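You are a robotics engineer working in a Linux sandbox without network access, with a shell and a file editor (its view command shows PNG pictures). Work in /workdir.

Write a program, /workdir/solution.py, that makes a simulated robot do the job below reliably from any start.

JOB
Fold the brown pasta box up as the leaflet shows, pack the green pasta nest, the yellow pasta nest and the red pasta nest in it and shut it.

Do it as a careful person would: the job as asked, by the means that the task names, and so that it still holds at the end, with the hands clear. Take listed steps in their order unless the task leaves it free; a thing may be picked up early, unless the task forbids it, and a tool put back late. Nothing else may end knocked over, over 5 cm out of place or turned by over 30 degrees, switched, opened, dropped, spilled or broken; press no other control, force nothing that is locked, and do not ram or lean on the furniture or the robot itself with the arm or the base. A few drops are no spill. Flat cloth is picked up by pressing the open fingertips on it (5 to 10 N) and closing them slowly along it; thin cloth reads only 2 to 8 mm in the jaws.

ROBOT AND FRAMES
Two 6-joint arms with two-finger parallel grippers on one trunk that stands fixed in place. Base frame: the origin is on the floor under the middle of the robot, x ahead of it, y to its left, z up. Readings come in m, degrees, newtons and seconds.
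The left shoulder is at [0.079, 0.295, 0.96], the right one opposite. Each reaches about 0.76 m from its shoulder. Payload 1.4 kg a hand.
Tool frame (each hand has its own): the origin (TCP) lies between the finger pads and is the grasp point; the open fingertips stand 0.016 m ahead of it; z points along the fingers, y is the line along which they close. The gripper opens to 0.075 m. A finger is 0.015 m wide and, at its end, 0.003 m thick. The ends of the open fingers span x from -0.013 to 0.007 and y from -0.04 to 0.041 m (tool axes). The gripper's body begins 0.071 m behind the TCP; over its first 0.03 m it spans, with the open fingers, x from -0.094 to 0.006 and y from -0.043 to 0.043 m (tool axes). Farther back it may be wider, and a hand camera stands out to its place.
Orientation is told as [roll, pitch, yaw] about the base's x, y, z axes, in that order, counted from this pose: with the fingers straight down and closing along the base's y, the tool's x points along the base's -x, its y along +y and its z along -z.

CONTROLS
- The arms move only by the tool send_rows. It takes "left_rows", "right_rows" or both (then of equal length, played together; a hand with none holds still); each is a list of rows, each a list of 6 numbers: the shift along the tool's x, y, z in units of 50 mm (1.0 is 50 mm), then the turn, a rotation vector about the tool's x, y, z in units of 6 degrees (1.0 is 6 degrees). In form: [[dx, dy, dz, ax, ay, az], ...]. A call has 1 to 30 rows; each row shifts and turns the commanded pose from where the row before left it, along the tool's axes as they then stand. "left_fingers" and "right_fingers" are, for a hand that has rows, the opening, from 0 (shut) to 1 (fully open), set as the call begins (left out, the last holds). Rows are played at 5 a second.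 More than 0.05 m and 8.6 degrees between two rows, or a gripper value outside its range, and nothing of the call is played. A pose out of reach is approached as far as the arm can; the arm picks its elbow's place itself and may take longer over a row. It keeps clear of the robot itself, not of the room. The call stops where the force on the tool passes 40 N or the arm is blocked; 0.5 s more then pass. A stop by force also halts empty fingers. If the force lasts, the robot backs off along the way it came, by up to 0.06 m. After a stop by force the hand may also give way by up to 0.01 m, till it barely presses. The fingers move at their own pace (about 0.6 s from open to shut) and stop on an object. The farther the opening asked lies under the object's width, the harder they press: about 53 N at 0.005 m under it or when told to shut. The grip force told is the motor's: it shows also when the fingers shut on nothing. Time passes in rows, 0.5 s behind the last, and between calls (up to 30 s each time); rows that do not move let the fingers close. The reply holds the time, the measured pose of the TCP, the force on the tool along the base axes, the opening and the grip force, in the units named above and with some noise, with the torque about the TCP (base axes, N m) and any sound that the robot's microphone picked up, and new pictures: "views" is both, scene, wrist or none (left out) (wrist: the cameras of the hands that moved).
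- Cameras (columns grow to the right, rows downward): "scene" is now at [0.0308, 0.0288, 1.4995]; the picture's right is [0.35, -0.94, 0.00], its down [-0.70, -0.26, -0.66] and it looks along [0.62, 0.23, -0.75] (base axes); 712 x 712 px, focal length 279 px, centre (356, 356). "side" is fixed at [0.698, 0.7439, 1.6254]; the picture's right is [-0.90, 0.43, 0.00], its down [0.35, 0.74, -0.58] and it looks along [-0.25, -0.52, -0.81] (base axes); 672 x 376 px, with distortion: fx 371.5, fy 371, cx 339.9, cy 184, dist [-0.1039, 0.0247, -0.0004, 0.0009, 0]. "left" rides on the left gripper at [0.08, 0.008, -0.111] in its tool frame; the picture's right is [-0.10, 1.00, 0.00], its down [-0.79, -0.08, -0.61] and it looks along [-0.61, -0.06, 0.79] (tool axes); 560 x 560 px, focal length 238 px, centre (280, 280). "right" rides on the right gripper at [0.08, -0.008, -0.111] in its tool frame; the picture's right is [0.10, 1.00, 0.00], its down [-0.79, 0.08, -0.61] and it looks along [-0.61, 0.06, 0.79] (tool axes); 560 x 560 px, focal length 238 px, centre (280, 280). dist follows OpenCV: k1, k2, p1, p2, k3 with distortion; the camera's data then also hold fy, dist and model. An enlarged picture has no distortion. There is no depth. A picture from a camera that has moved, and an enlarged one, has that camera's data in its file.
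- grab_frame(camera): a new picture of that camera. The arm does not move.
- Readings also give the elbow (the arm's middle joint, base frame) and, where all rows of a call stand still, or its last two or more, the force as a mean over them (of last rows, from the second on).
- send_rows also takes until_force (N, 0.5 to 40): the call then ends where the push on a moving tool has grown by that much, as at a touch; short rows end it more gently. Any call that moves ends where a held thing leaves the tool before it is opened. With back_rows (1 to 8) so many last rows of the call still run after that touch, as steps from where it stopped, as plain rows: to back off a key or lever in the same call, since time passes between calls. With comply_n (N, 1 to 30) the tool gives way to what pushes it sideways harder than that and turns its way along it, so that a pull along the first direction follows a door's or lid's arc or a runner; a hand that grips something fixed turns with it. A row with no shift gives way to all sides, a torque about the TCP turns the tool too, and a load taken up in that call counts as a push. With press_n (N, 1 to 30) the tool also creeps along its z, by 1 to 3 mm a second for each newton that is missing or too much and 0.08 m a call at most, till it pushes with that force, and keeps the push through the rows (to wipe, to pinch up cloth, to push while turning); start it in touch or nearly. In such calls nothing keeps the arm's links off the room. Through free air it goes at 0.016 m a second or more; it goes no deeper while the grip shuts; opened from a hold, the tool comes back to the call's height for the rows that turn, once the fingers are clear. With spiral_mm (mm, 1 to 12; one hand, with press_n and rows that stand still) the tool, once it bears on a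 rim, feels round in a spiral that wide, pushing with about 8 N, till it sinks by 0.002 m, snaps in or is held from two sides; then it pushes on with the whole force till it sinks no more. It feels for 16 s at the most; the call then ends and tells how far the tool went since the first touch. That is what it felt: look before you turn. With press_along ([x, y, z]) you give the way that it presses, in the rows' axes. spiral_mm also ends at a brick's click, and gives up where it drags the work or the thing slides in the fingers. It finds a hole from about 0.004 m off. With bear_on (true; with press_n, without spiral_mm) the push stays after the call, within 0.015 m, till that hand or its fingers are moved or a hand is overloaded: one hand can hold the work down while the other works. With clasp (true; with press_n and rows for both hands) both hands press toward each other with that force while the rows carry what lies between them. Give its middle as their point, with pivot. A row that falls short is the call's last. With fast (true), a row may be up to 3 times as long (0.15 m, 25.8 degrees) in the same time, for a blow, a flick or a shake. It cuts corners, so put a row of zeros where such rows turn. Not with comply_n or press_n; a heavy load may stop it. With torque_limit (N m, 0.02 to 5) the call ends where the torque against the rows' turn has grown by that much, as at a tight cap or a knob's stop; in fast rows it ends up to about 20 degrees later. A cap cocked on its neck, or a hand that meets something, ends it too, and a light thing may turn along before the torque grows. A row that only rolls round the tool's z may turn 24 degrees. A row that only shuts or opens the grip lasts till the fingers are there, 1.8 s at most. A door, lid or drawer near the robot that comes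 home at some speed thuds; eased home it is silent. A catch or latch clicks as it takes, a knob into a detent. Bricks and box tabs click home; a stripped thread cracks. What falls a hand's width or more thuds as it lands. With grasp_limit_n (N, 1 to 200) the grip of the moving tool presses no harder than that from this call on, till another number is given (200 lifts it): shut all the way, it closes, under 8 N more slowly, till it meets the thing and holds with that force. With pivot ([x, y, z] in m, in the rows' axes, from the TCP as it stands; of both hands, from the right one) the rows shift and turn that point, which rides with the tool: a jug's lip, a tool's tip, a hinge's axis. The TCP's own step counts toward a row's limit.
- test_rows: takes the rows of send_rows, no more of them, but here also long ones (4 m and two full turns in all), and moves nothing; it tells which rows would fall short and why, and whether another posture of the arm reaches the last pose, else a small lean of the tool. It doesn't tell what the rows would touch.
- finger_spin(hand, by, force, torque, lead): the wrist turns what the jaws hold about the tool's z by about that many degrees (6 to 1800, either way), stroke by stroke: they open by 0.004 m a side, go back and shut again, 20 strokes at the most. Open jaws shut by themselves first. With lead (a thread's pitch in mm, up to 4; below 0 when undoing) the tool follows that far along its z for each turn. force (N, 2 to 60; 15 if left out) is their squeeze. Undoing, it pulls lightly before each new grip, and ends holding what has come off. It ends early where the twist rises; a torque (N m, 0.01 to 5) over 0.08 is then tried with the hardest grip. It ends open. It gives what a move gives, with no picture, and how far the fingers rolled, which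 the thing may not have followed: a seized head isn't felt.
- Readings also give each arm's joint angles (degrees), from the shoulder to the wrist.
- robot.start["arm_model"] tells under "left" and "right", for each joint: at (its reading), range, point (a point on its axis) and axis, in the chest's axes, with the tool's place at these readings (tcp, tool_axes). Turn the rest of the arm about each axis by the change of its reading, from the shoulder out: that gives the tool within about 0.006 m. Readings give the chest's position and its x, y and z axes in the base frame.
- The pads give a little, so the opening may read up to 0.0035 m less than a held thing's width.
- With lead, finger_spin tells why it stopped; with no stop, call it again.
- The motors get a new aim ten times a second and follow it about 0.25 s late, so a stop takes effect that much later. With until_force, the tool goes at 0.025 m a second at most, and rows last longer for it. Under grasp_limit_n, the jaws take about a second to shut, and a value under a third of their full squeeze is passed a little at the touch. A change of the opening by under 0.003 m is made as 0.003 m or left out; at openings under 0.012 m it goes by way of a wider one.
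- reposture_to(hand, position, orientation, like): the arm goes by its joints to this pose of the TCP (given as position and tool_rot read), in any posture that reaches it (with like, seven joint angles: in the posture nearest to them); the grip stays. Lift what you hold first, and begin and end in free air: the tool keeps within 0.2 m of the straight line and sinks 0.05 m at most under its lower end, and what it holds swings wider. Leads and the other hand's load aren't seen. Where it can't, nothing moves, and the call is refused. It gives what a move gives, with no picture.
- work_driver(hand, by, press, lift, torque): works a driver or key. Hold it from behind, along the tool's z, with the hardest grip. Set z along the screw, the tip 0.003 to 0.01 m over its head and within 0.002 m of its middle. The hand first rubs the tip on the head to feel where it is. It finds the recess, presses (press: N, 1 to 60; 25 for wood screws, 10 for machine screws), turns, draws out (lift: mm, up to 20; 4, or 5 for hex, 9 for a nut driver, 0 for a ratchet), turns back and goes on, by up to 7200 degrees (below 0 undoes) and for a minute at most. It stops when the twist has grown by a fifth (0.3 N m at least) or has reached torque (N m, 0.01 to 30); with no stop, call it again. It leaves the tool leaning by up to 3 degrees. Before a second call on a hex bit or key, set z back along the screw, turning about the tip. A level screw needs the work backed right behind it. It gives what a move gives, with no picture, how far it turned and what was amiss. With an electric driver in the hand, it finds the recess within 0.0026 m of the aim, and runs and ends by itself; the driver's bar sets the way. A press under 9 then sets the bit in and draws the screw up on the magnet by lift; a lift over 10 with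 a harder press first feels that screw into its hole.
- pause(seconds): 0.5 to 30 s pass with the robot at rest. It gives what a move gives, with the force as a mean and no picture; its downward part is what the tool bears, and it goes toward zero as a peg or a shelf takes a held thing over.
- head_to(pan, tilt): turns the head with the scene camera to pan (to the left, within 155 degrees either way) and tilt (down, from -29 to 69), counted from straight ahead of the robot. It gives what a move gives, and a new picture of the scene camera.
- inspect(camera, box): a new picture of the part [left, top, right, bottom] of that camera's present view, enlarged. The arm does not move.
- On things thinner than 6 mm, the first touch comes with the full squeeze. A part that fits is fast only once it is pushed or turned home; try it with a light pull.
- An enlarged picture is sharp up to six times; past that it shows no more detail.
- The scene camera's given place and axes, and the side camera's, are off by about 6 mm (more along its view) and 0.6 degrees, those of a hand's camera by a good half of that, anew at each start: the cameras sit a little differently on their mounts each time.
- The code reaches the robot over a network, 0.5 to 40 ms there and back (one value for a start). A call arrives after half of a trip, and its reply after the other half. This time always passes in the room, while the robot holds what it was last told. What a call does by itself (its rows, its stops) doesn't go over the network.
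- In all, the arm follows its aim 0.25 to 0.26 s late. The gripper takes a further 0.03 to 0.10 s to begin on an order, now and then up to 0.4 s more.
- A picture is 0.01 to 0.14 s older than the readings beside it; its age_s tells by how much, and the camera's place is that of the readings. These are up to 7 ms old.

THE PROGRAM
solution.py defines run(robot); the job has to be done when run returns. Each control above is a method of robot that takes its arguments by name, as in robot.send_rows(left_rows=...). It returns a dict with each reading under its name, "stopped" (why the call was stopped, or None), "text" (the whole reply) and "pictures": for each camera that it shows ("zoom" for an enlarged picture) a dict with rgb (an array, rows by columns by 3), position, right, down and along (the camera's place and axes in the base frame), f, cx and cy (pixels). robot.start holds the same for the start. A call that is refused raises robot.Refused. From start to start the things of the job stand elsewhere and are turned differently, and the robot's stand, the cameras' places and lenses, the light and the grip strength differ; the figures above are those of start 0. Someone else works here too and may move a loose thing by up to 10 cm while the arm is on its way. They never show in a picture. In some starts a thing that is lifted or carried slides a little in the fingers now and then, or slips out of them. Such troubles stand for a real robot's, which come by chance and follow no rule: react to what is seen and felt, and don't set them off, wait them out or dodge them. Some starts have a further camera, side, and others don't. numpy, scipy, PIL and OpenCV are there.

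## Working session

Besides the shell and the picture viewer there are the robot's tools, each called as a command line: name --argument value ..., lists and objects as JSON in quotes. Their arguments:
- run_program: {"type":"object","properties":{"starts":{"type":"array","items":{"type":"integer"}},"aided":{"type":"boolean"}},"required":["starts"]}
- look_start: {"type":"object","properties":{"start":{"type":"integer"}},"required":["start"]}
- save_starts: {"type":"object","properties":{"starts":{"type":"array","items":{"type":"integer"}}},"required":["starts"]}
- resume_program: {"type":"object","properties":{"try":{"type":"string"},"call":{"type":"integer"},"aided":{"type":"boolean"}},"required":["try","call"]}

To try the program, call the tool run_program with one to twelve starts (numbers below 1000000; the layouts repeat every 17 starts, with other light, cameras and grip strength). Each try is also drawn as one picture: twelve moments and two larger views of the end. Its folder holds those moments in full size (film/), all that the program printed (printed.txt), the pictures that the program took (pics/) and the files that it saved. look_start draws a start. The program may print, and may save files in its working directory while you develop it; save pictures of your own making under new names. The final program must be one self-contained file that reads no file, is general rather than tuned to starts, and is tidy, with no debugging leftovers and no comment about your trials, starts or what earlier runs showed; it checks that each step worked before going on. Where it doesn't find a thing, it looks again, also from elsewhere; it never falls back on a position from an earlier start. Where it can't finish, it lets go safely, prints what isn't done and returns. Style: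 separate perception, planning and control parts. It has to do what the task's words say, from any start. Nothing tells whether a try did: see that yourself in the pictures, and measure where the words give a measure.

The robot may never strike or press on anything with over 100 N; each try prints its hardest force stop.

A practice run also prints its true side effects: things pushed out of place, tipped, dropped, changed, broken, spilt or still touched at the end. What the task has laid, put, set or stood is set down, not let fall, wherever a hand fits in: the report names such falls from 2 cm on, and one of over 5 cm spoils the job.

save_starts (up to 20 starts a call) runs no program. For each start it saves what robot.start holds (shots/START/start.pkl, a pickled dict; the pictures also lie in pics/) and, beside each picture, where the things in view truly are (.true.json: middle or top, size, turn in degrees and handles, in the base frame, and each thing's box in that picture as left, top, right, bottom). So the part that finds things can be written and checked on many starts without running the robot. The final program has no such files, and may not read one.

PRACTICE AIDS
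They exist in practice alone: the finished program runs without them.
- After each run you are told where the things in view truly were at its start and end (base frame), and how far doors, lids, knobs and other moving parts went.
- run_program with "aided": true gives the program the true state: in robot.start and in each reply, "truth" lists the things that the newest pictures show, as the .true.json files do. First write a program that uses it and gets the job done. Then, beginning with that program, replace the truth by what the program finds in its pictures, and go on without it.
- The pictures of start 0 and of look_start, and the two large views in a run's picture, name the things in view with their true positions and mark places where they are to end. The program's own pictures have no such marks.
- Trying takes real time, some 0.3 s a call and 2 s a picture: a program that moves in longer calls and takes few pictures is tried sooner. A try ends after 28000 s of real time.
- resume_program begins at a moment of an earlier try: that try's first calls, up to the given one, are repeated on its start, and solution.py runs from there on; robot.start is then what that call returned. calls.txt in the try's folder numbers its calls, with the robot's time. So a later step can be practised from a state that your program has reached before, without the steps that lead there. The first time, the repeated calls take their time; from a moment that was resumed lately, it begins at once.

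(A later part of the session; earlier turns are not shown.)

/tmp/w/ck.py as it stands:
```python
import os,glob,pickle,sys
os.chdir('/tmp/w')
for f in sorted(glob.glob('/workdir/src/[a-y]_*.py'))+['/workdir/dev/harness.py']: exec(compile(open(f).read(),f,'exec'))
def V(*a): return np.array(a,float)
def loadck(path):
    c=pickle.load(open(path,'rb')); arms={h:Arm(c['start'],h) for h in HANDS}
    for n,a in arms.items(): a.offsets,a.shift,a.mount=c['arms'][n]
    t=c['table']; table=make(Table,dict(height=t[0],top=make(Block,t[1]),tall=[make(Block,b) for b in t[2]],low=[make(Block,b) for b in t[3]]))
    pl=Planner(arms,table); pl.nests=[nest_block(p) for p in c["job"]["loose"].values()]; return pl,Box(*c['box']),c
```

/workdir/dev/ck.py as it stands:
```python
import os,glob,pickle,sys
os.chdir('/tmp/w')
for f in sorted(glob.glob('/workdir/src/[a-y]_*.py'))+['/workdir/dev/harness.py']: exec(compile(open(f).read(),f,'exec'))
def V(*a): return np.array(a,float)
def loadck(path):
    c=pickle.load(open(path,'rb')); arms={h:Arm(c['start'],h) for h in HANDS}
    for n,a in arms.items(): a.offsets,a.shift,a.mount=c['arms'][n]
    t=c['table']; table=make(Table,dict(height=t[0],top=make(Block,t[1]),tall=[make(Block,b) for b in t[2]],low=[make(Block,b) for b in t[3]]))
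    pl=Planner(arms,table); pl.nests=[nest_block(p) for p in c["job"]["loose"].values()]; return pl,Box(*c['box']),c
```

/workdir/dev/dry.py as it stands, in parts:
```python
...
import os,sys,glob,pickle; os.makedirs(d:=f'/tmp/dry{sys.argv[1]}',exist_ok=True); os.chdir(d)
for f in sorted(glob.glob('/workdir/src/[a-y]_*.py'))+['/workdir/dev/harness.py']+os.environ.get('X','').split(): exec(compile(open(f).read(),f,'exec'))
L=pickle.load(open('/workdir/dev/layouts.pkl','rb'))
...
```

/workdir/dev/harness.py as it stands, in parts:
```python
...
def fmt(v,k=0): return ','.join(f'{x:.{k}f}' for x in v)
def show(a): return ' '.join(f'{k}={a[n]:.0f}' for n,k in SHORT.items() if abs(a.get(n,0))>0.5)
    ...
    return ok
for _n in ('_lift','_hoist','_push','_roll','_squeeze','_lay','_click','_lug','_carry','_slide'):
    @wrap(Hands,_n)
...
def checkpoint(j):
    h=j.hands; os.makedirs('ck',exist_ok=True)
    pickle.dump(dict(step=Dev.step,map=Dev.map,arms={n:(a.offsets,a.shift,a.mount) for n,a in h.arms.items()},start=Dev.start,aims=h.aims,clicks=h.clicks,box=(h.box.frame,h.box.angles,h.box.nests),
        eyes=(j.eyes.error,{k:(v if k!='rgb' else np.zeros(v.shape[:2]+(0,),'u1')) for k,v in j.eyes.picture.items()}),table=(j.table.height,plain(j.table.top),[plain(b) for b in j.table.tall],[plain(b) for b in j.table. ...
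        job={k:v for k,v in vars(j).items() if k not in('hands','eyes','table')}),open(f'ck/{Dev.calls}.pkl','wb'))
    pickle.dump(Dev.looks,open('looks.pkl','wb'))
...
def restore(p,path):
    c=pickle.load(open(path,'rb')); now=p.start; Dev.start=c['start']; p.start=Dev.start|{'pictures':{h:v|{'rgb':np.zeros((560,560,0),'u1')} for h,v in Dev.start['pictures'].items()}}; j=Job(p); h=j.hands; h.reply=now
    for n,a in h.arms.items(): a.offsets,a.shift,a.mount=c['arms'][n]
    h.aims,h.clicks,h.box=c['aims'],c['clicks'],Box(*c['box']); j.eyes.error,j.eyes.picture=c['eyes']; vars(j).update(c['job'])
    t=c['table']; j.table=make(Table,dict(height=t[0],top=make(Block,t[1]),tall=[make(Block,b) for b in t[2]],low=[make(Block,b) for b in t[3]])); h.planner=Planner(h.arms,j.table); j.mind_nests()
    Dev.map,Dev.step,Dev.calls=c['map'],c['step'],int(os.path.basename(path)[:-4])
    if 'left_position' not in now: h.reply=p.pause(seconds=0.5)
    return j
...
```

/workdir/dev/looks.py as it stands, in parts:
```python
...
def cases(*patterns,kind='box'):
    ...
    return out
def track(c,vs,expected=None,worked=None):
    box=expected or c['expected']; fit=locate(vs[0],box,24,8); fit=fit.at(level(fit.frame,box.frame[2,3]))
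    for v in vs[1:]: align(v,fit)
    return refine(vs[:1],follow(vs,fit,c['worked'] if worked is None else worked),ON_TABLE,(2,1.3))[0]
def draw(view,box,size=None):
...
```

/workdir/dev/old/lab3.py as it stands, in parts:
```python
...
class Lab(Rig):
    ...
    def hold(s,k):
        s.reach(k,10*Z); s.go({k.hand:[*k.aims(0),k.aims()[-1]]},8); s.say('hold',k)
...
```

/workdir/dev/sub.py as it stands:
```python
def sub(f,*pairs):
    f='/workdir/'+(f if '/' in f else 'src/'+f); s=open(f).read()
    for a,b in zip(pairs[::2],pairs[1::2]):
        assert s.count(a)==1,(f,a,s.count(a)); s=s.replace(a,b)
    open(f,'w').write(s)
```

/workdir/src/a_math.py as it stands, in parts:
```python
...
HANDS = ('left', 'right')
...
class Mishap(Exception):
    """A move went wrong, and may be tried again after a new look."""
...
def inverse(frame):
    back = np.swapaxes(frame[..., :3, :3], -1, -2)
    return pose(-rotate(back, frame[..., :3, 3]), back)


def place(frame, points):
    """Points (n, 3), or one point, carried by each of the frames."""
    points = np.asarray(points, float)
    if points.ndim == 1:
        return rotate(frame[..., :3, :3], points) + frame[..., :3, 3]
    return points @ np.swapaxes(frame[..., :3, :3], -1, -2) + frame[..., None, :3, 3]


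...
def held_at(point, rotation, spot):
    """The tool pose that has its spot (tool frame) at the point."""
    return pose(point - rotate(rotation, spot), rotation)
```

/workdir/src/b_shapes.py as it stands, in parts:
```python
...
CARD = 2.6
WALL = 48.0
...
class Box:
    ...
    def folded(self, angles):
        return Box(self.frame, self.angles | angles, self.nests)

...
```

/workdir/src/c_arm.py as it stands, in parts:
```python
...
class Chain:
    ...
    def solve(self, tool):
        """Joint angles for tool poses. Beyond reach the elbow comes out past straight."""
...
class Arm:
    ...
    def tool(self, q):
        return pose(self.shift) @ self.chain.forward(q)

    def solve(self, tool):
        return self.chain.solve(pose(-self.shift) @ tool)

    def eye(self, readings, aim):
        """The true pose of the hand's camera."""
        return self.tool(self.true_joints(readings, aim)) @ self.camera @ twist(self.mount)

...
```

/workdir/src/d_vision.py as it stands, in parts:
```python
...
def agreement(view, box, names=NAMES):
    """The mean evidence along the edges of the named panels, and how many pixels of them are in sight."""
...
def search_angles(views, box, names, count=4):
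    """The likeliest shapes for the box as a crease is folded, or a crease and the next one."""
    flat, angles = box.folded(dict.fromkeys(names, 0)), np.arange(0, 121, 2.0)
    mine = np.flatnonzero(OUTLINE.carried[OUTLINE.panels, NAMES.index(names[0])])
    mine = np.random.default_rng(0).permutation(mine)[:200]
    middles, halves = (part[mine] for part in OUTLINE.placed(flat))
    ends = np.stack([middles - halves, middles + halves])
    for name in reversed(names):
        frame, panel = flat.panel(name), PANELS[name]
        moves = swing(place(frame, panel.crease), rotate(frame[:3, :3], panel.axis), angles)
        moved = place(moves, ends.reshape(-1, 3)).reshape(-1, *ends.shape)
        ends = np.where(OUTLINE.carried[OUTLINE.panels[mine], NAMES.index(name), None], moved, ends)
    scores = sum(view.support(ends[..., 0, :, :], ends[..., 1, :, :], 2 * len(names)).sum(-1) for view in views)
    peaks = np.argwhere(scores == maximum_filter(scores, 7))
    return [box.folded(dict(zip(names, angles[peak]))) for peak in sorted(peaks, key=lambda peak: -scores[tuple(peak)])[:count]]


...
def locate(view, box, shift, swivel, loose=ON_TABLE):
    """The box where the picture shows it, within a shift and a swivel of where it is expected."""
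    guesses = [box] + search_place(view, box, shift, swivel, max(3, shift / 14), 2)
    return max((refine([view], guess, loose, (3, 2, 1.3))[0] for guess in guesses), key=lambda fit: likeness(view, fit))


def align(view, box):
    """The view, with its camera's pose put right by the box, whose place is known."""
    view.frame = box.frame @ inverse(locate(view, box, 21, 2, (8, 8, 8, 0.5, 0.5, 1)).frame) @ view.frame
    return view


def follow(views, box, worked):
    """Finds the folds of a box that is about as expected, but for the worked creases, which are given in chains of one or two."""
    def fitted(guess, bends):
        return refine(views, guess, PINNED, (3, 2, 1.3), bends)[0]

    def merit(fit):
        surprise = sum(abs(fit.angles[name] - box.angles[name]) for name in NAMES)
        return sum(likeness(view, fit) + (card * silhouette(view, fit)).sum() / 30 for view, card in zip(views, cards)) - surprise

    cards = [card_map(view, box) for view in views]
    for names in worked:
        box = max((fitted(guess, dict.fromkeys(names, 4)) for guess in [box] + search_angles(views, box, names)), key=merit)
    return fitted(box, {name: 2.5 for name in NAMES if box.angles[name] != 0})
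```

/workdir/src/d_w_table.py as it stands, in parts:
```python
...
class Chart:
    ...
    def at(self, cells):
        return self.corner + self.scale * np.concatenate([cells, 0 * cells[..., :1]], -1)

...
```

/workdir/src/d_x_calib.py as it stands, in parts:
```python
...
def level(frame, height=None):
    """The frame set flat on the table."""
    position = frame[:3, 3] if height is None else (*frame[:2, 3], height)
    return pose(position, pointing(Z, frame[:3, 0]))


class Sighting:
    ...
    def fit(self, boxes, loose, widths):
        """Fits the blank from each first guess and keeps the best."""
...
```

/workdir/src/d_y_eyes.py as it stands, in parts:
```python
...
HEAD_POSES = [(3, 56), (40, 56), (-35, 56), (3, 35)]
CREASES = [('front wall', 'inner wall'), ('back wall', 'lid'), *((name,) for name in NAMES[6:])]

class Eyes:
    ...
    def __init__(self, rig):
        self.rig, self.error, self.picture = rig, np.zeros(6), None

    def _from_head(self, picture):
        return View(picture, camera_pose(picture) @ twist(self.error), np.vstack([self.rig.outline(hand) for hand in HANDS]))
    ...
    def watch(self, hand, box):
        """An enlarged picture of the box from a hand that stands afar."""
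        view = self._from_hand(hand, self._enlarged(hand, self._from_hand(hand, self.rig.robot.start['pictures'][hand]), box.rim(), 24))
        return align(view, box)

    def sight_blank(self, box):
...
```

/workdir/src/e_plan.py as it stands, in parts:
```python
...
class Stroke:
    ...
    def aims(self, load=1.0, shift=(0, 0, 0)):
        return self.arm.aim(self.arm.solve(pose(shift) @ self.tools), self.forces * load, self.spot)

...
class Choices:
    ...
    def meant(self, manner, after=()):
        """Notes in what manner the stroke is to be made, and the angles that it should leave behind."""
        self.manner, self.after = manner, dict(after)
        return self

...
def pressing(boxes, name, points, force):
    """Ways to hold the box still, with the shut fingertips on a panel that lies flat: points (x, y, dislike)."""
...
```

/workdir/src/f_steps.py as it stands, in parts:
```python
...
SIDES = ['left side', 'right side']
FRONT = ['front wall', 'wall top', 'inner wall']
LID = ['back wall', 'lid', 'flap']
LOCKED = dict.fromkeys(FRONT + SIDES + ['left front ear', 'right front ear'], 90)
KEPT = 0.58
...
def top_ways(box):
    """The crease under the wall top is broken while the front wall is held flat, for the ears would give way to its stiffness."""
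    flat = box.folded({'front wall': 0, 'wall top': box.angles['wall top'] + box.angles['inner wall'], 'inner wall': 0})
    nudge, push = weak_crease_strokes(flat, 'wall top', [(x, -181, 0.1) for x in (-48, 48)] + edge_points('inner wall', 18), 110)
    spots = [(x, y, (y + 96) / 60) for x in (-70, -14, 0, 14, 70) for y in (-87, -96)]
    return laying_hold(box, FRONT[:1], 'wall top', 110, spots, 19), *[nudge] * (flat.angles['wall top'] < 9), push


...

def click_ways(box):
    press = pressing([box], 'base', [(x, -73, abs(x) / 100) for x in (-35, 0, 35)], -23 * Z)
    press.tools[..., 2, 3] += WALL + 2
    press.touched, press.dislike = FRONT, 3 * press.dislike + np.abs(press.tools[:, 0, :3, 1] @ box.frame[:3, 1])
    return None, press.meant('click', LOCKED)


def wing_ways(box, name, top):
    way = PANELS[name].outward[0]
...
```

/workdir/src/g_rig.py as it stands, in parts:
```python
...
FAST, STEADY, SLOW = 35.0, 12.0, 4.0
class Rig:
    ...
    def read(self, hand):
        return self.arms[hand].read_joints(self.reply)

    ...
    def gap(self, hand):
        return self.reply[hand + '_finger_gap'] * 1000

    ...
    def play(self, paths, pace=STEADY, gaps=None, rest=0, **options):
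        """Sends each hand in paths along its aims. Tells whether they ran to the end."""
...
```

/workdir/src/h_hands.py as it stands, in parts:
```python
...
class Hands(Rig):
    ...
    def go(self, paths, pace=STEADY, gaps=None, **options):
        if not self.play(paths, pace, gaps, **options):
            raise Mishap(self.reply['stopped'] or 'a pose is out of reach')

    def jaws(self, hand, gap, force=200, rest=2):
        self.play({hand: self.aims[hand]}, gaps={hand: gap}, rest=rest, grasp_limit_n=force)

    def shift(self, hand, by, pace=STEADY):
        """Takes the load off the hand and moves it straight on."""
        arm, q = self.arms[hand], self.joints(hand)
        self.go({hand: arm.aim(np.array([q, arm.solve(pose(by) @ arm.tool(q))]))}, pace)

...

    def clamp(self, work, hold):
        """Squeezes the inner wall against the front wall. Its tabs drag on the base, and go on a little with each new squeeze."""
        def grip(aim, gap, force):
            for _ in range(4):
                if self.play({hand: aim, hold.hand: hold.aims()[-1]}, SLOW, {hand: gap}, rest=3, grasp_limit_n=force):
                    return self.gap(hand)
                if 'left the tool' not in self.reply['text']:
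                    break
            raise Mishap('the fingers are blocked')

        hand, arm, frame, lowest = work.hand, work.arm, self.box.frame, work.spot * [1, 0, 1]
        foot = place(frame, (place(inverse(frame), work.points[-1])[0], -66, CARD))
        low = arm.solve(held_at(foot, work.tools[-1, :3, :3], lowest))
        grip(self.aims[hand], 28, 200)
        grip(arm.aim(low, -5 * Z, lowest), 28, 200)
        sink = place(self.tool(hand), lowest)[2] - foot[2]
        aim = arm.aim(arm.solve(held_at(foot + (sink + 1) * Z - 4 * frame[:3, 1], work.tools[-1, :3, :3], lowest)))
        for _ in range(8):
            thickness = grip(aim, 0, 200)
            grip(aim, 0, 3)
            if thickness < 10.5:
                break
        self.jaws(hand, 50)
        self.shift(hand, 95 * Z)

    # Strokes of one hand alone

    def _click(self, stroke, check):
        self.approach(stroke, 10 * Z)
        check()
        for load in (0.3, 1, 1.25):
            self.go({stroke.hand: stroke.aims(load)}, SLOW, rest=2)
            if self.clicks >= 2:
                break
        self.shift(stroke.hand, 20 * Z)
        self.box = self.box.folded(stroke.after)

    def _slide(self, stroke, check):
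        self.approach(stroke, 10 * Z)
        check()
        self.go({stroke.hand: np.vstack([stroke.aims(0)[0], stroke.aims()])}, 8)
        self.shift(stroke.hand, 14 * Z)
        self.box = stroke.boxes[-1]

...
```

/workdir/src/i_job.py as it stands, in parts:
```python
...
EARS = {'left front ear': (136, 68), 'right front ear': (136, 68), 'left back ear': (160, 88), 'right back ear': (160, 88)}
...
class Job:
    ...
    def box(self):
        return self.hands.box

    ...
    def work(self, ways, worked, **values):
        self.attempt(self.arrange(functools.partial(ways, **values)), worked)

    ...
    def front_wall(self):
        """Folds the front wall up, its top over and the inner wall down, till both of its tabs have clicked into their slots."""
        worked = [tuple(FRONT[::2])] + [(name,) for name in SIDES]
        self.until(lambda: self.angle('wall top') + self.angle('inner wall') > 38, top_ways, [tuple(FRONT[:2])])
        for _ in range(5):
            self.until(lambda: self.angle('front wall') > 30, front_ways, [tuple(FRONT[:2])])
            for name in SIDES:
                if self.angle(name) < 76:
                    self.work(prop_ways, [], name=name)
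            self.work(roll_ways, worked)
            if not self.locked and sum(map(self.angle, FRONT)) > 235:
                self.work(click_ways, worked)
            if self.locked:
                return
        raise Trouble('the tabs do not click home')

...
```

```bash
cd /workdir && cat src/c_arm.py && grep -n "^def " src/a_math.py && awk '/== 7/{f=1} f' runs/064_start14/log.txt | awk '/#376/{f=1} f' | head -20 | cut -c1-150
```

```text
# ======================================================================================
# Model of an arm
# ======================================================================================

class Chain:
    """The six joints of an arm, as the robot describes them."""

    USED = [0, 1, 3, 4, 5, 6]

    def __init__(self, start, hand):
        model = start['arm_model'][hand]
        chest = np.array(start['chest position']) * 1000
        self.home = np.radians(model['at'])[self.USED]
        self.low, self.high = np.radians(model['range'])[self.USED].T
        self.points = np.array(model['point'])[self.USED] * 1000 + chest
        self.axes = unit(np.array(model['axis'])[self.USED])
        self.tool = pose(np.array(model['tcp']) * 1000 + chest, nearest_rotation(np.array(model['tool_axes']).T))
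        self.wrist = self.points[5] + self.axes[5] * dot(self.points[4] - self.points[5], self.axes[5])

    def links(self, q):
        """How each link has moved from its home pose: (..., 6, 4, 4)."""
        moved, out = np.eye(4), []
        for i in range(6):
            moved = moved @ swing(self.points[i], self.axes[i], np.degrees(q[..., i] - self.home[i]))
            out.append(moved)
        return np.stack(out, -3)

    def forward(self, q):
        return self.links(q)[..., 5, :, :] @ self.tool

    def joints(self, q):
        """A point on each joint's axis, and that axis."""
        links = self.links(q)
        return rotate(links[..., :3, :3], self.points) + links[..., :3, 3], rotate(links[..., :3, :3], self.axes)

    def balls(self, q):
        """Balls that fill the upper arm, the forearm and the wrist."""
        p, links = self.points, self.links(q)
        outward = unit(p[4] - self.wrist)
        parts = {1: _balls(p[1] + 90 * unit(p[2] - p[1]), p[2], 4, 55), 2: _balls(p[2] + 45 * Z, p[3], 7, 44),
                 3: np.vstack([_balls(p[3], p[3] + 30 * outward, 2, 42), _balls(self.wrist, self.wrist + 64 * outward, 3, 41)])}
        return np.concatenate([carry(links[..., link, :, :], balls) for link, balls in parts.items()], -2)

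    def torques(self, q, point, force):
        """The joint torques (N m) that make the tool push with a force at a point."""
        points, axes = self.joints(q)
        return dot(axes, np.cross(point[..., None, :] - points, np.asarray(force)[..., None, :])) / 1000

    def solve(self, tool):
        """Joint angles for tool poses. Beyond reach the elbow comes out past straight."""
        p, a = self.points, self.axes
        moved = tool @ inverse(self.tool)
        normal = a[1]
        wrist = place(moved, self.wrist) - p[0]
        outward = np.cross(normal, Z)
        d0 = angle_about(a[0], outward * np.sign(outward @ (self.wrist - p[0])), wrist)
        back = turn(a[0], -np.degrees(d0))
        wrist, rest = rotate(back, wrist) + p[0], back @ moved[..., :3, :3]
        aim = rotate(rest, a[5])
        d4 = (np.arcsin(np.clip(aim @ normal, -1, 1)) - np.arcsin(a[5] @ normal)) * np.sign(np.cross(a[4], a[5]) @ normal)
        tilt = turn(a[4], np.degrees(d4))
        pitch = angle_about(normal, rotate(tilt, a[5]), aim)
        lean = turn(normal, np.degrees(pitch))
        d5 = angle_about(a[5], a[4], rotate(np.swapaxes(lean @ tilt, -1, -2) @ rest, a[4]))
        span = wrist - rotate(lean, self.wrist - p[3]) - p[1]
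        upper, fore = p[2] - p[1], p[3] - p[2]
        cosine = (dot(span, span) - upper @ upper - fore @ fore) / (2 * np.sqrt((upper @ upper) * (fore @ fore)))
        bend = np.arccos(np.clip(cosine, -1, 1)) - np.clip(3 * (cosine - 1), 0, 1)
        bent = angle_about(normal, upper, fore)
        d2 = np.sign(bent) * bend - bent
        d1 = angle_about(normal, upper + rotate(turn(normal, np.degrees(d2)), fore), span)
        q = self.home + np.stack([d0, d1, d2, pitch - d1 - d2, d4, d5], -1)
        middle = (self.low + self.high) / 2
        return (q - middle + np.pi) % (2 * np.pi) - np.pi + middle

    def margin(self, q):
        """Degrees left to the nearest joint's end, or to a stretched elbow."""
        low = np.maximum(self.low, np.radians([-180, -180, 20, -180, -180, -180]))
        return np.degrees(np.minimum(q - low, self.high - q).min(-1))


class Arm:
    """An arm with what is known of how its true pose differs from its readings."""

    STIFFNESS = np.array([310, 300, 300, 20, 18, 12.0])
    REST = np.radians([-50, -30, 108, 74, 90, 0])
    WATCH = np.radians([-32, -14, 101, 74, 48, -80])
    FRICTION = np.array([1.0, 1.5, 1.5, 0.12, 0.1, 0.1])
    GIVE = np.array([1.5, 1.1, 1.0, 7.5, 5.4, 10.0]) / 1000

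    def __init__(self, start, hand):
        self.hand = hand
        self.chain = Chain(start, hand)
        self.offsets, self.shift, self.mount = np.zeros(6), np.zeros(3), np.zeros(6)
        self.camera = inverse(self.read_pose(start)) @ camera_pose(start['pictures'][hand])
        self.camera[:3, 3] = 80, 7.5 if hand == 'left' else -7.5, -111

    def read_pose(self, reply):
        rotation = Rotation.from_euler('xyz', reply[self.hand + '_tool_rot'], degrees=True).as_matrix()
        return pose(np.array(reply[self.hand + '_position']) * 1000, rotation * [-1, 1, -1])

    def read_joints(self, reply):
        return self.chain.solve(self.read_pose(reply))

    def sag(self, q):
        """How far the hand's weight bends the joints beyond what the motors read."""
        return self.GIVE * self.chain.torques(q, place(self.chain.forward(q), (-40, 0, -110)), (0, 0, -9.0))

    def true_joints(self, q, aim=None):
        """The joints' true angles at readings q, with the motors aiming at aim."""
        torque = 0 if aim is None else self.STIFFNESS * (aim - q)
        return q + self.offsets + self.sag(q) - self.GIVE * torque

    def tool(self, q):
        return pose(self.shift) @ self.chain.forward(q)

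    def solve(self, tool):
        return self.chain.solve(pose(-self.shift) @ tool)

    def eye(self, readings, aim):
        """The true pose of the hand's camera."""
        return self.tool(self.true_joints(readings, aim)) @ self.camera @ twist(self.mount)

    def outline(self, q, gap):
        """Balls round the arm and its hand."""
        return self.told_outline(q, gap) + [*self.shift, 0]

    def told_outline(self, aims, gap):
        """Balls round the arm where the robot takes it to be, as it keeps the arms clear of each other."""
        return np.concatenate([self.chain.balls(aims), carry(self.chain.forward(aims), rough_hand(gap))], -2)

    def aim(self, q, force=(0, 0, 0), spot=(0, 0, 0)):
        """What to tell the motors, so that the joints truly stand at q while the tool's spot pushes with the force."""
        tool = self.chain.forward(q)
        torque = self.chain.torques(q, tool[..., :3, 3] + rotate(tool[..., :3, :3], spot), force)
        return q - self.offsets - self.sag(q) + torque * (1 / self.STIFFNESS + self.GIVE)

    def push(self, q, aim, spot):
        """The force with which the tool's spot pushes, as the motors' lag shows it."""
        levers = self.chain.torques(q, place(self.chain.forward(q), spot), np.eye(3)).T
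        return np.linalg.lstsq(levers / self.FRICTION[:, None], self.STIFFNESS * (aim - q) / self.FRICTION, rcond=None)[0]


def camera_pose(picture):
    return pose(np.array(picture['position']) * 1000, nearest_rotation(np.c_[picture['right'], picture['down'], picture['along']]))
36:def sind(angle):
40:def cosd(angle):
44:def unit(v):
49:def dot(a, b):
53:def turn(axis, degrees):
61:def rotate(rotation, v):
65:def pose(position=(0, 0, 0), rotation=np.eye(3)):
72:def inverse(frame):
77:def place(frame, points):
85:def swing(point, axis, degrees):
91:def twist(v):
96:def untwist(frame):
100:def between(a, b, share):
105:def resample(wanted, given, rows):
109:def nearest_rotation(matrix):
114:def angle_about(axis, a, b):
119:def pointing(z, x):
126:def held_at(point, rotation, spot):
  LOOK #376 t=766 q=0.30 l4/0.34 r20/0.31 @366,247,57 err -0.3,0.9,0.1 [I=-3] cpu 1: L=75 R=78 lf=89 rf=76 lb=90 rb=94 F=41 T=28 I=42 B=2 D=-1 stale l
  PLAN hold:l0.0 z(-4,-8,-100)x(-10,-3,1) roll:r0.8 z(59,0,-81)x(-8,0,-6)
    check 0.26/0.30
     . 379 l -4,101,2 F2,1,-9 R18 || tilt2
     roll
     . 381 r -21,-38,60 F1,-1,1 R7 g62 | l -4,101,2 F2,2,-8 R18 || F=40 T=43 I=56 tilt1
     . 382 r -21,-38,50 F1,1,-4 R4 g62 | l -4,101,2 F2,2,-8 R18 || F=35 T=48 I=60
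     . 383 r -20,-43,41 F-1,2,-3 R4 g62 | l -4,101,2 F2,2,-8 R17 || L=76 lf=77 F=24 T=54 I=64
     . 384 r -21,-46,34 F-2,2,-3 R5 g62 | l -4,101,2 F2,2,-8 R19 || lf=79 rf=78 F=16 T=56 I=68
     . 385 r -21,-47,26 F-3,2,-2 R5 g62 | l -4,101,2 F2,2,-8 R18 || rf=79 F=8 T=60 I=75
     . 386 r -20,-50,22 F-1,2,-2 R7 g62 | l -4,101,2 F2,2,-8 R18 || lf=78 rf=76 F=1 I=76
     . 387 r -21,-52,21 F-2,3,-2 R3 g29 | l -4,101,2 F2,2,-8 R18 || lf=86 rf=86 F=4 T=72 I=86
     . 388 r -20,-48,6 F4,6,-9 R17 g29 | l -4,101,2 F2,2,-8 R17 || lf=78 rf=76 T=86 I=98
     . 389 r -19,-46,7 F-2,2,2 R7 | l -4,101,2 F2,2,-8 R18 || lf=85 F=8
     . 390 r -19,-46,8 F-1,2,2 R5 | l -4,101,2 F2,2,-8 R18 || F=9
     . 391 r -18,-29,12 F0,-2,-1 R8 g50 || R=77 lf=78 F=3 T=81 I=100
     . 392 r -19,-30,105 F-1,-0,1 R6 g50 || L=68 R=68 lf=84 rf=84 F=12 T=78 I=96 tilt1
     . 393 l -7,101,12 F4,4,15 R4 || B=2
  LOOK #397 t=804 q=0.33 l30/0.13 r20/0.16 @366,247,57 err 0.3,0.3,0.3 [] cpu 3: L=68 R=68 lf=84 rf=84 lb=90 rb=94 F=9 T=85 I=85 B=2 stale F T I lw
  PLAN hold:l0.6 z(-22,-43,-87)x(-9,-2,3) hoist:r0.5 z(59,-14,-80)x(-8,-1,-6)
```

```bash
cd /workdir && cat > /tmp/t31.py <<'E'
import sys; sys.argv=sys.argv[:1]
exec(open('/workdir/dev/looks.py').read())
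for run in ('064_start14','064_start11','064_start17','064_start24'):
    print(run)
    rows={1:[],2:[]}
    for c in cases(run)[:12]:
        vs=c['views'](); fit=locate(vs[0],c['truth'],24,8); fit=fit.at(level(fit.frame,c['expected'].frame[2,3]))
        for k in (1,2):
            v=vs[k]; raw=v.frame.copy(); align(v,fit); d=place(v.frame@inverse(raw),fit.frame[:3,3])-fit.frame[:3,3]
            rows[k].append(fmt(raw[:3,:2].T@d)+f'/{agreement(v,fit)[0]:.2f}')
    for k in rows: print('  ',' '.join(rows[k]))
E
python /tmp/t31.py
```

```text
064_start14
   -3,3/0.42 -2,4/0.39 -2,5/0.34 -1,5/0.36 -4,4/0.37 -3,4/0.38 -1,5/0.38 0,4/0.38 -3,5/0.38 -2,4/0.37 -2,5/0.38 -3,5/0.39
   -1,12/0.46 2,13/0.37 -1,12/0.37 -0,12/0.39 0,11/0.36 -1,14/0.41 2,15/0.42 1,15/0.41 -0,15/0.41 3,15/0.41 2,14/0.41 -0,13/0.42
064_start11
   -0,2/0.33 -2,1/0.34 0,0/0.33 -3,4/0.32 -1,3/0.35 -2,3/0.38 -4,2/0.36 -2,1/0.37 -2,2/0.39 -4,3/0.38 -3,3/0.35 -1,2/0.34
   2,8/0.42 2,7/0.42 4,8/0.42 6,9/0.43 5,9/0.43 6,7/0.39 1,6/0.40 4,7/0.41 0,6/0.40 2,8/0.38 1,7/0.39 2,7/0.35
064_start17
   -0,6/0.37 -3,6/0.35 -1,7/0.36 1,6/0.36 -3,5/0.37 1,5/0.38 -1,5/0.37 -2,6/0.40 1,6/0.40 -1,5/0.40
   -0,16/0.40 -4,16/0.40 -3,16/0.42 -4,14/0.40 -6,15/0.38 -4,15/0.39 -3,15/0.39 -2,14/0.38 -2,14/0.38 -1,14/0.35
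064_start24
   1,4/0.35 2,4/0.37 3,4/0.38 3,5/0.40 1,5/0.35 3,4/0.36 3,3/0.38 2,3/0.38 2,3/0.38
   -0,11/0.38 -1,10/0.40 -0,12/0.43 -1,11/0.44 1,11/0.40 3,11/0.40 -1,10/0.38 1,11/0.39 3,11/0.37
```

```bash
cd /workdir && cat > /tmp/e1.py <<'E'
exec(open('/workdir/dev/sub.py').read())
sub('f_steps.py',"*[nudge] * (flat.angles['wall top'] < 9), push","*([nudge] if flat.angles['wall top'] < 9 else []), push",
"LOCKED = dict.fromkeys(FRONT + SIDES + ['left front ear', 'right front ear'], 90)",
"LOCKED = dict.fromkeys(SIDES + ['left front ear', 'right front ear'], 89) | dict(zip(FRONT, (90, 81, 98)))",
'''def click_ways(box):
    press = pressing([box], 'base', [(x, -73, abs(x) / 100) for x in (-35, 0, 35)], -23 * Z)
    press.tools[..., 2, 3] += WALL + 2
    press.touched, press.dislike = FRONT, 3 * press.dislike + np.abs(press.tools[:, 0, :3, 1] @ box.frame[:3, 1])
    return None, press.meant('click', LOCKED)


''','')
s=open('/workdir/src/h_hands.py').read()
a=s.index('    def clamp('); b=s.index('    def _slide(')
s=s[:a]+'''    def clamp(self, work, hold):
        """Squeezes the inner wall against the front wall, and wipes it down so that its tabs enter their slots.

        The tabs drag on the base, and go on a little with each new squeeze.
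        """
        def aim(point, push=0):
            return arm.aim(arm.solve(held_at(point, work.tools[-1, :3, :3], lowest)), -push * Z, lowest)

        def grip(aims, gap, force):
            for _ in range(4):
                if self.play({hand: aims, hold.hand: hold.aims()[-1]}, SLOW, {hand: gap}, rest=3, grasp_limit_n=force):
                    return self.gap(hand)
                if 'left the tool' not in self.reply['text']:
                    break
            raise Mishap('the fingers are blocked')

        hand, arm, frame, lowest = work.hand, work.arm, self.box.frame, work.spot * [1, 0, 1]
        foot = place(frame, (place(inverse(frame), work.points[-1])[0], -66, CARD))
        grip(self.aims[hand], 28, 200)
        grip(aim(foot, 5), 28, 200)
        foot = np.r_[(foot - 5 * frame[:3, 1])[:2], place(self.tool(hand), lowest)[2]]
        for _ in range(8):
            thickness = grip(aim(foot + 7 * Z), 0, 200)
            grip(aim(foot + 7 * Z), 0, 9)
            if thickness < 10.5:
                foot[:2] = place(self.tool(hand), lowest)[:2]
                grip(aim(foot, 18), 0, 9)
                grip(aim(foot + Z), 0, 3)
                break
        self.jaws(hand, 44)
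        self.go({hand: aim(foot + (WALL + 14) * Z)})
        if thickness < 10.5:
            self.jaws(hand, 0)
            for push in (7, 18, 27):
                if self.clicks >= 2 or not self.play({hand: aim(foot + (WALL + 1) * Z, push)}, SLOW, rest=2):
                    break
        self.shift(hand, 30 * Z)

    # Strokes of one hand alone

'''+s[b:]
open('/workdir/src/h_hands.py','w').write(s)
sub('i_job.py',"worked = [tuple(FRONT[::2])] + [(name,) for name in SIDES]","worked = [tuple(FRONT)] + [(name,) for name in SIDES]",
'''            if not self.locked and sum(map(self.angle, FRONT)) > 235:
                self.work(click_ways, worked)
''','')
sub('d_vision.py','''    flat, angles = box.folded(dict.fromkeys(names, 0)), np.arange(0, 121, 2.0)
''','''    if len(names) == 3:
        return [shape for middle in (30, 55, 80) for shape in search_angles(views, box.folded({names[1]: middle}), names[::2], 2)]
    flat, angles = box.folded(dict.fromkeys(names, 0)), np.arange(0, 121, 2.0)
''','''"""The likeliest shapes for the box as a crease is folded, or a crease and the next one."""''',
'''"""The likeliest shapes for the box as a chain of creases is folded. Of three, the middle one matters little."""''',
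'''which are given in chains of one or two."""''','''which are given in chains."""''',
'''def align(view, box):
    """The view, with its camera's pose put right by the box, whose place is known."""
    view.frame = box.frame @ inverse(locate(view, box, 21, 2, (8, 8, 8, 0.5, 0.5, 1)).frame) @ view.frame
    return view
''','''def aligned(view, box):
    """The pose of the view's camera as the box shows it, if that is plain to see."""
    seen = locate(view, box, 21, 2, (8, 8, 8, 0.5, 0.5, 1))
    return box.frame @ inverse(seen.frame) @ view.frame if agreement(view, seen)[0] > 0.25 else view.frame
''')
sub('d_y_eyes.py',"CREASES = [('front wall', 'inner wall'), ","CREASES = [('front wall', 'wall top', 'inner wall'), ",
"        self.rig, self.error, self.picture = rig, np.zeros(6), None\n","        self.rig, self.error, self.picture = rig, np.zeros(6), None\n        self.skews = {hand: np.eye(4) for hand in HANDS}\n",
'''        """An enlarged picture of the box from a hand that stands afar."""''','''        """An enlarged picture of the box from a hand that stands afar, where its camera's pose is off by about the same each time."""''',
"        return align(view, box)\n","""        read, view.frame = view.frame, view.frame @ self.skews[hand]
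        view.frame = aligned(view, box)
        self.skews[hand] = inverse(read) @ view.frame
        return view
""")
E
python /tmp/e1.py && sed -i "s/'_click',//" dev/harness.py && python - <<'E'
import re
s=open('/workdir/dev/harness.py').read()
s=s.replace("eyes=(j.eyes.error,{","skews=j.eyes.skews,eyes=(j.eyes.error,{").replace("j.eyes.error,j.eyes.picture=c['eyes'];","j.eyes.error,j.eyes.picture=c['eyes']; j.eyes.skews=c.get('skews',j.eyes.skews);")
open('/workdir/dev/harness.py','w').write(s)
s=open('/workdir/dev/looks.py').read()
s=s.replace("    for v in vs[1:]: align(v,fit)\n","    for k,v in enumerate(vs[1:]): raw=v.frame; v.frame=raw@SK.get((c['run'],k),np.eye(4)); v.frame=aligned(v,fit); SK[c['run'],k]=inverse(raw)@v.frame\n    if worked is None: worked=[tuple(FRONT) if w==tuple(FRONT[::2]) else w for w in c['worked']]\n").replace("def track(","SK={}\ndef track(")
open('/workdir/dev/looks.py','w').write(s)
E
cat > /tmp/t32.py <<'E'
import sys,time; sys.argv=sys.argv[:1]
exec(open('/workdir/dev/looks.py').read())
for c in cases('064_start14','064_start11'):
    vs=c['views']()
    if not any(w[0]=='front wall' for w in c['worked']):
        if c['truth'].angles['right back ear']>50: track(c,vs)
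        continue
    t=time.process_time(); f=track(c,vs)
    print(c['run'],c['call'],len(c['worked']),f'q={agreement(vs[0],f)[0]:.2f}',show({n:f.angles[n] for n in FRONT+SIDES+list(EARS)[:2]}),f'cpu {time.process_time()-t:.0f}',flush=True)
E
python /tmp/t32.py
```

```text
064_start11 231 1 q=0.37 L=73 R=69 lf=77 rf=78 T=48 cpu 2
064_start11 258 1 q=0.39 L=71 R=68 lf=76 rf=78 F=43 T=47 cpu 2
064_start11 317 3 q=0.40 L=89 R=88 lf=92 rf=90 F=89 T=63 I=115 cpu 3
064_start11 338 3 q=0.40 L=89 R=88 lf=92 rf=90 F=89 T=62 I=117 cpu 3
064_start11 359 3 q=0.36 L=74 R=79 lf=88 rf=88 F=51 T=20 I=73 cpu 3
064_start11 402 3 q=0.36 L=73 R=77 lf=86 rf=88 F=17 T=30 I=77 cpu 3
064_start11 419 1 q=0.37 L=72 R=122 lf=81 rf=84 F=32 T=40 I=40 cpu 2
064_start11 453 3 q=0.40 L=60 R=59 lf=86 rf=87 F=7 T=73 I=98 cpu 4
064_start14 227 1 q=0.37 L=79 R=69 lf=78 rf=76 T=49 cpu 2
064_start14 243 1 q=0.33 L=76 R=68 lf=78 rf=77 F=44 T=50 cpu 2
064_start14 290 3 q=0.35 L=89 R=88 lf=90 rf=90 F=90 T=57 I=113 cpu 3
064_start14 300 3 q=0.35 L=89 R=88 lf=90 rf=90 F=90 T=57 I=113 cpu 3
064_start14 325 3 q=0.29 L=79 R=79 lf=87 rf=89 F=51 T=31 I=65 cpu 3
064_start14 332 3 q=0.29 L=79 R=79 lf=89 rf=91 F=49 T=30 I=73 cpu 3
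064_start14 349 3 q=0.30 L=79 R=79 lf=85 rf=92 F=21 T=59 I=33 cpu 4
064_start14 365 1 q=0.33 L=76 R=74 lf=89 rf=76 F=40 T=33 I=39 cpu 2
064_start14 397 3 q=0.33 L=68 R=67 lf=88 rf=85 F=13 T=76 I=94 cpu 3
064_start14 414 1 q=0.37 L=67 R=67 lf=84 rf=84 F=12 T=80 I=90 cpu 2
064_start14 430 1 q=0.37 L=67 R=66 lf=84 rf=84 F=13 T=76 I=93 cpu 2
064_start14 446 1 q=0.38 L=67 R=65 lf=84 rf=84 F=13 T=74 I=95 cpu 2
064_start14 462 1 q=0.37 L=67 R=65 lf=84 rf=84 F=13 T=72 I=97 cpu 2
064_start14 479 1 q=0.38 L=67 R=65 lf=84 rf=84 F=13 T=71 I=98 cpu 2
064_start14 496 1 q=0.38 L=67 R=64 lf=84 rf=84 F=13 T=71 I=98 cpu 2
```

```bash
cd /workdir && sed -i 's/np.arange(0, 121, 2.0)/np.arange(0, 105, 2.0)/' src/d_vision.py && cat dev/dry.py && cat mk.sh dev/dall.sh
```

```text
"""Kinematic dry run: dry.py N... (layouts)"""
import os,sys,glob,pickle; os.makedirs(d:=f'/tmp/dry{sys.argv[1]}',exist_ok=True); os.chdir(d)
for f in sorted(glob.glob('/workdir/src/[a-y]_*.py'))+['/workdir/dev/harness.py']+os.environ.get('X','').split(): exec(compile(open(f).read(),f,'exec'))
L=pickle.load(open('/workdir/dev/layouts.pkl','rb'))
class Fake:
    Refused=KeyError
    def __init__(s,S): s.start=S; s.r=dict(S,stopped=None,text=''); s.a={h:Arm(S,h) for h in HANDS}; s.T={h:s.a[h].read_pose(S) for h in HANDS}
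    def out(s,dt):
        s.r=dict(s.r,t=s.r['t']+dt)
        for h,T in s.T.items(): s.r[h+'_position']=T[:3,3]/1000; s.r[h+'_tool_rot']=Rotation.from_matrix(T[:3,:3]*[-1,1,-1]).as_euler('xyz',degrees=True)
        return s.r
    def send_rows(s,**k):
        for h in HANDS:
            for r in k.get(h+'_rows',[]):
                assert np.linalg.norm(r[:3])<=1 and np.linalg.norm(r[3:])*6<8.6,r
                s.T[h]=s.T[h]@twist(np.array(r)*np.r_[[50]*3,[np.radians(6)]*3]); n=len(k[h+'_rows'])
            if h+'_fingers' in k: s.r[h+'_finger_gap']=max(k[h+'_fingers']*0.075,0.054*(k['grasp_limit_n']==6))
        return s.out(0.5+0.2*n)
    def pause(s,seconds): return s.out(seconds)
def prepare(j):
    h=j.hands; h.go({k:Arm.REST for k in HANDS},FAST); h.box,j.table,n=L[N]; h.planner=Planner(h.arms,j.table); j.loose={c:p-24*Z for c,p in n.items()}; j.mind_nests()
    for hand in HANDS:
        for q in h.planner.lookouts(hand,j.box,8,h.outline(other(hand))): h.travel(hand,q,FULL_GAP)
        h.park(Arm.REST)
Job.prepare=prepare; Job.check_box=lambda j:None; Job.check_nest=lambda j,*a:np.zeros(3); Job.look_for_nests=lambda j:j.mind_nests()
Eyes.find_box=lambda e,box,*a:(box,0.4); Rig.push=lambda *a:np.zeros(3); checkpoint=lambda j:None
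@wrap(Hands,'perform')
def _(s,old,plan,check):
    keep=Arm.STIFFNESS,Arm.GIVE; Arm.STIFFNESS=keep[0]*1e3; Arm.GIVE=keep[1]*0
    try: old()
    finally: Arm.STIFFNESS,Arm.GIVE=keep
    if plan[0].manner=='click': s.clicks=2
    if plan[0].manner=='carry':
        j=Dev.job; c=min(j.loose,key=lambda c:np.linalg.norm(j.loose[c]-plan[0].points[0])); p=plan[0].points[-1].copy(); p[2]=j.table.floor(p); j.loose[c]=p
        if in_box(s.box,p): del j.loose[c]; s.box=s.box.holding(s.box.nests|{c:place(inverse(s.box.frame),p)[:2]})
for N in map(int,sys.argv[1:]):
    _log=open(f'/tmp/dry{N}.txt','w'); Dev.step=Dev.calls=0; t=time.time(); develop(Fake(pickle.load(open(f'/workdir/shots/{N}/start.pkl','rb'))),**eval('dict(%s)'%os.environ.get('A','')))
    ls=open(f'/tmp/dry{N}.txt').read().split('\n'); step=''
    print(N,f'calls {Dev.calls} real {time.time()-t:.0f}',end=': ')
    for i,l in enumerate(ls):
        if l.startswith('=='): step=l.split(' t=')[0][3:]
        if 'MISHAP' in l or 'TROUBLE' in l or 'DONE' in l or 'withdraw' in l: print(f'[{step}]',l.strip(),end='; ')
        if 'CRASH' in l: print('\n'.join([x for x in ls[i:] if x.strip(' ^~')][-3:]))
    print(flush=True)
#!/bin/bash
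# usage: mk.sh 'arguments of develop'   |   mk.sh final
cd /workdir
if [ "$1" = final ]; then cat src/[a-y]_*.py > solution.py; else (cat src/[a-y]_*.py dev/harness.py ${2:+dev/$2}; echo "def run(robot): develop(robot,$1)") > solution.py; fi
python -m py_compile solution.py && wc -l solution.py
#!/bin/bash
# all layouts, dry, two at a time
cd /workdir; (python dev/dry.py 0 2 4 6 8 10 12 14 16 > /tmp/da.txt 2>&1 &  python dev/dry.py 1 3 5 7 9 11 13 15 > /tmp/db.txt 2>&1; wait); sort -n /tmp/da.txt /tmp/db.txt | cut -c1-200
```

```bash
cd /workdir && for n in 17 24; do awk '/== 7/{f=1} f' runs/064_start$n/log.txt | grep -A14 "nudge:" | cut -c1-170; done; awk '/== 7/{f=1} f' runs/064_start11/log.txt | grep -A18 "nudge:" | cut -c1-170
```

```text
  PLAN hold:r2.8 z(55,-33,-77)x(-5,-9,-0) nudge:l0.1 z(-0,-24,-97)x(-10,0,-0)
    check 0.38/0.37
     . 190 r 0,-86,5 F-1,-0,-23 R23 || 
     nudge
     . 192 l 43,-188,3 F1,0,-13 R17 || 
     . 193 l 45,-183,3 F1,10,-4 R8 || @369,176,31
     . 194 l 45,-183,3 F1,16,-5 R15 | r -2,-85,3 F-1,-11,-24 R27 || 
     . 195 l 46,-166,39 F2,13,1 R12 | r -2,-86,3 F0,-7,-24 R27 || T=30 I=15
     . 196 l 48,-171,45 F-0,-1,-2 R4 | r -1,-86,4 F-0,-0,-24 R23 || T=10 I=-1
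     . 197 r -2,-88,13 F-1,0,-1 R9 || 
  LOOK #201 t=447 q=0.37 l6/0.38 r18/0.27 @369,176,31 err 0.2,-0.1,-0.4 [] cpu 2: L=78 R=71 lf=80 rf=79 lb=94 rb=91 T=5 stale lf F T I
CRASH ", line 2152, in work
    self.attempt(self.arrange(functools.partial(ways, **values)), worked)
                 ~~~~~~~~~~~~^^^^^^^^^^^^^^^^^^^^^^^^^^^^^^^^^^^
  File "solution.py", line 2142, in arrange
  PLAN hold:r2.8 z(62,-16,-77)x(-3,-10,-0) nudge:l0.1 z(-0,-24,-97)x(-10,0,-0)
    check 0.29/0.32
     . 182 r 1,-82,2 F1,-0,-23 R27 || 
     nudge
     . 184 l 43,-188,0 F-0,1,-8 R14 || 
     . 185 l 46,-184,0 F0,11,-4 R8 || 
     . 186 l 47,-185,1 F0,16,-6 R12 | r 1,-81,1 F2,-10,-23 R28 || 
     . 187 l 47,-168,38 F1,12,-0 R12 | r 1,-82,1 F0,-7,-22 R28 || T=31 I=15
     . 188 l 47,-173,43 F-0,-0,-0 R4 | r 2,-82,2 F-0,-0,-22 R23 || T=10 I=-1
     . 189 r -1,-84,12 F1,-0,-1 R7 || 
  LOOK #194 t=432 q=0.31 l4/0.34 r17/0.33 @418,213,45 err 0.3,-0.7,-0.2 [] cpu 2: L=70 R=72 lf=80 rf=77 lb=91 rb=89 F=-1 T=7 stale lf F T I
CRASH ", line 2152, in work
    self.attempt(self.arrange(functools.partial(ways, **values)), worked)
                 ~~~~~~~~~~~~^^^^^^^^^^^^^^^^^^^^^^^^^^^^^^^^^^^
  File "solution.py", line 2142, in arrange
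  PLAN hold:l1.5 z(18,-62,-77)x(-10,-3,-0) nudge:r0.3 z(-0,-24,-97)x(10,0,-0) push:r0.1 z(-0,28,-96)x(-10,0,0)
    check 0.35/0.38
     . 216 l 4,-86,4 F1,-3,-25 R23 || 
     nudge
     . 218 r -51,-192,0 F1,-1,-10 R12 || 
     . 219 r -53,-183,0 F2,8,-5 R10 || @436,173,-16
     . 220 r -53,-186,1 F2,16,-8 R18 | l 4,-85,4 F0,-12,-25 R26 || I=1
     . 221 r -53,-159,46 F2,8,-7 R12 | l 2,-84,4 F-0,-9,-25 R24 || T=43 I=15
     . 222 r -51,-174,44 F1,-1,-2 R8 | l 3,-85,4 F-0,-2,-26 R22 || T=17
     push
     . 224 r 47,-185,6 F-0,1,-1 R8 | l 3,-85,4 F0,-2,-25 R21 || 
     . 225 r 47,-110,49 F-0,3,-0 R12 | l 3,-85,4 F-0,-4,-26 R22 || T=97 I=11
     . 226 r 46,-181,19 F0,-0,2 R7 | l 3,-85,4 F0,-3,-26 R20 || T=48 I=1
     . 227 l 2,-82,14 F1,-3,-4 R5 || 
  LOOK #231 t=499 q=0.37 l3/0.34 r10/0.32 @436,173,-16 err -0.7,0.0,0.1 [] cpu 2: L=74 R=69 lf=77 rf=78 lb=91 rb=93 T=48 stale rf F T I
  PLAN lug:l0.0 z(0,-0,-100)x(-0,10,0) 436,93 -1
     lug
    check 0.37/0.37
     . 234 l -90,4,-4 F-1,-2,7 R1 g44 || 
```

```bash
cd /workdir && sed -i "s/if plan\[0\].manner=='click': s.clicks=2/if plan[-1].manner=='roll': s.clicks=2/; s/Eyes.find_box=lambda e,box,\*a:(box,0.4)/Eyes.find_box=lambda e,box,*a:(box.folded({n:np.float64(v) for n,v in box.angles.items()}),0.4)/" dev/dry.py && python dev/dry.py 0 7
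```

```text
0 calls 350 real 54: [16 shutting the lid] DONE t=807 cpu=55; 
7 calls 359 real 53: [16 shutting the lid] DONE t=824 cpu=108; 
```

```bash
cd /workdir && sed -i "s/flat.angles\['wall top'\] < 9/flat.angles['wall top'] < 4/" src/f_steps.py && ./mk.sh 'truth="big"'
```

```text
2380 solution.py
```

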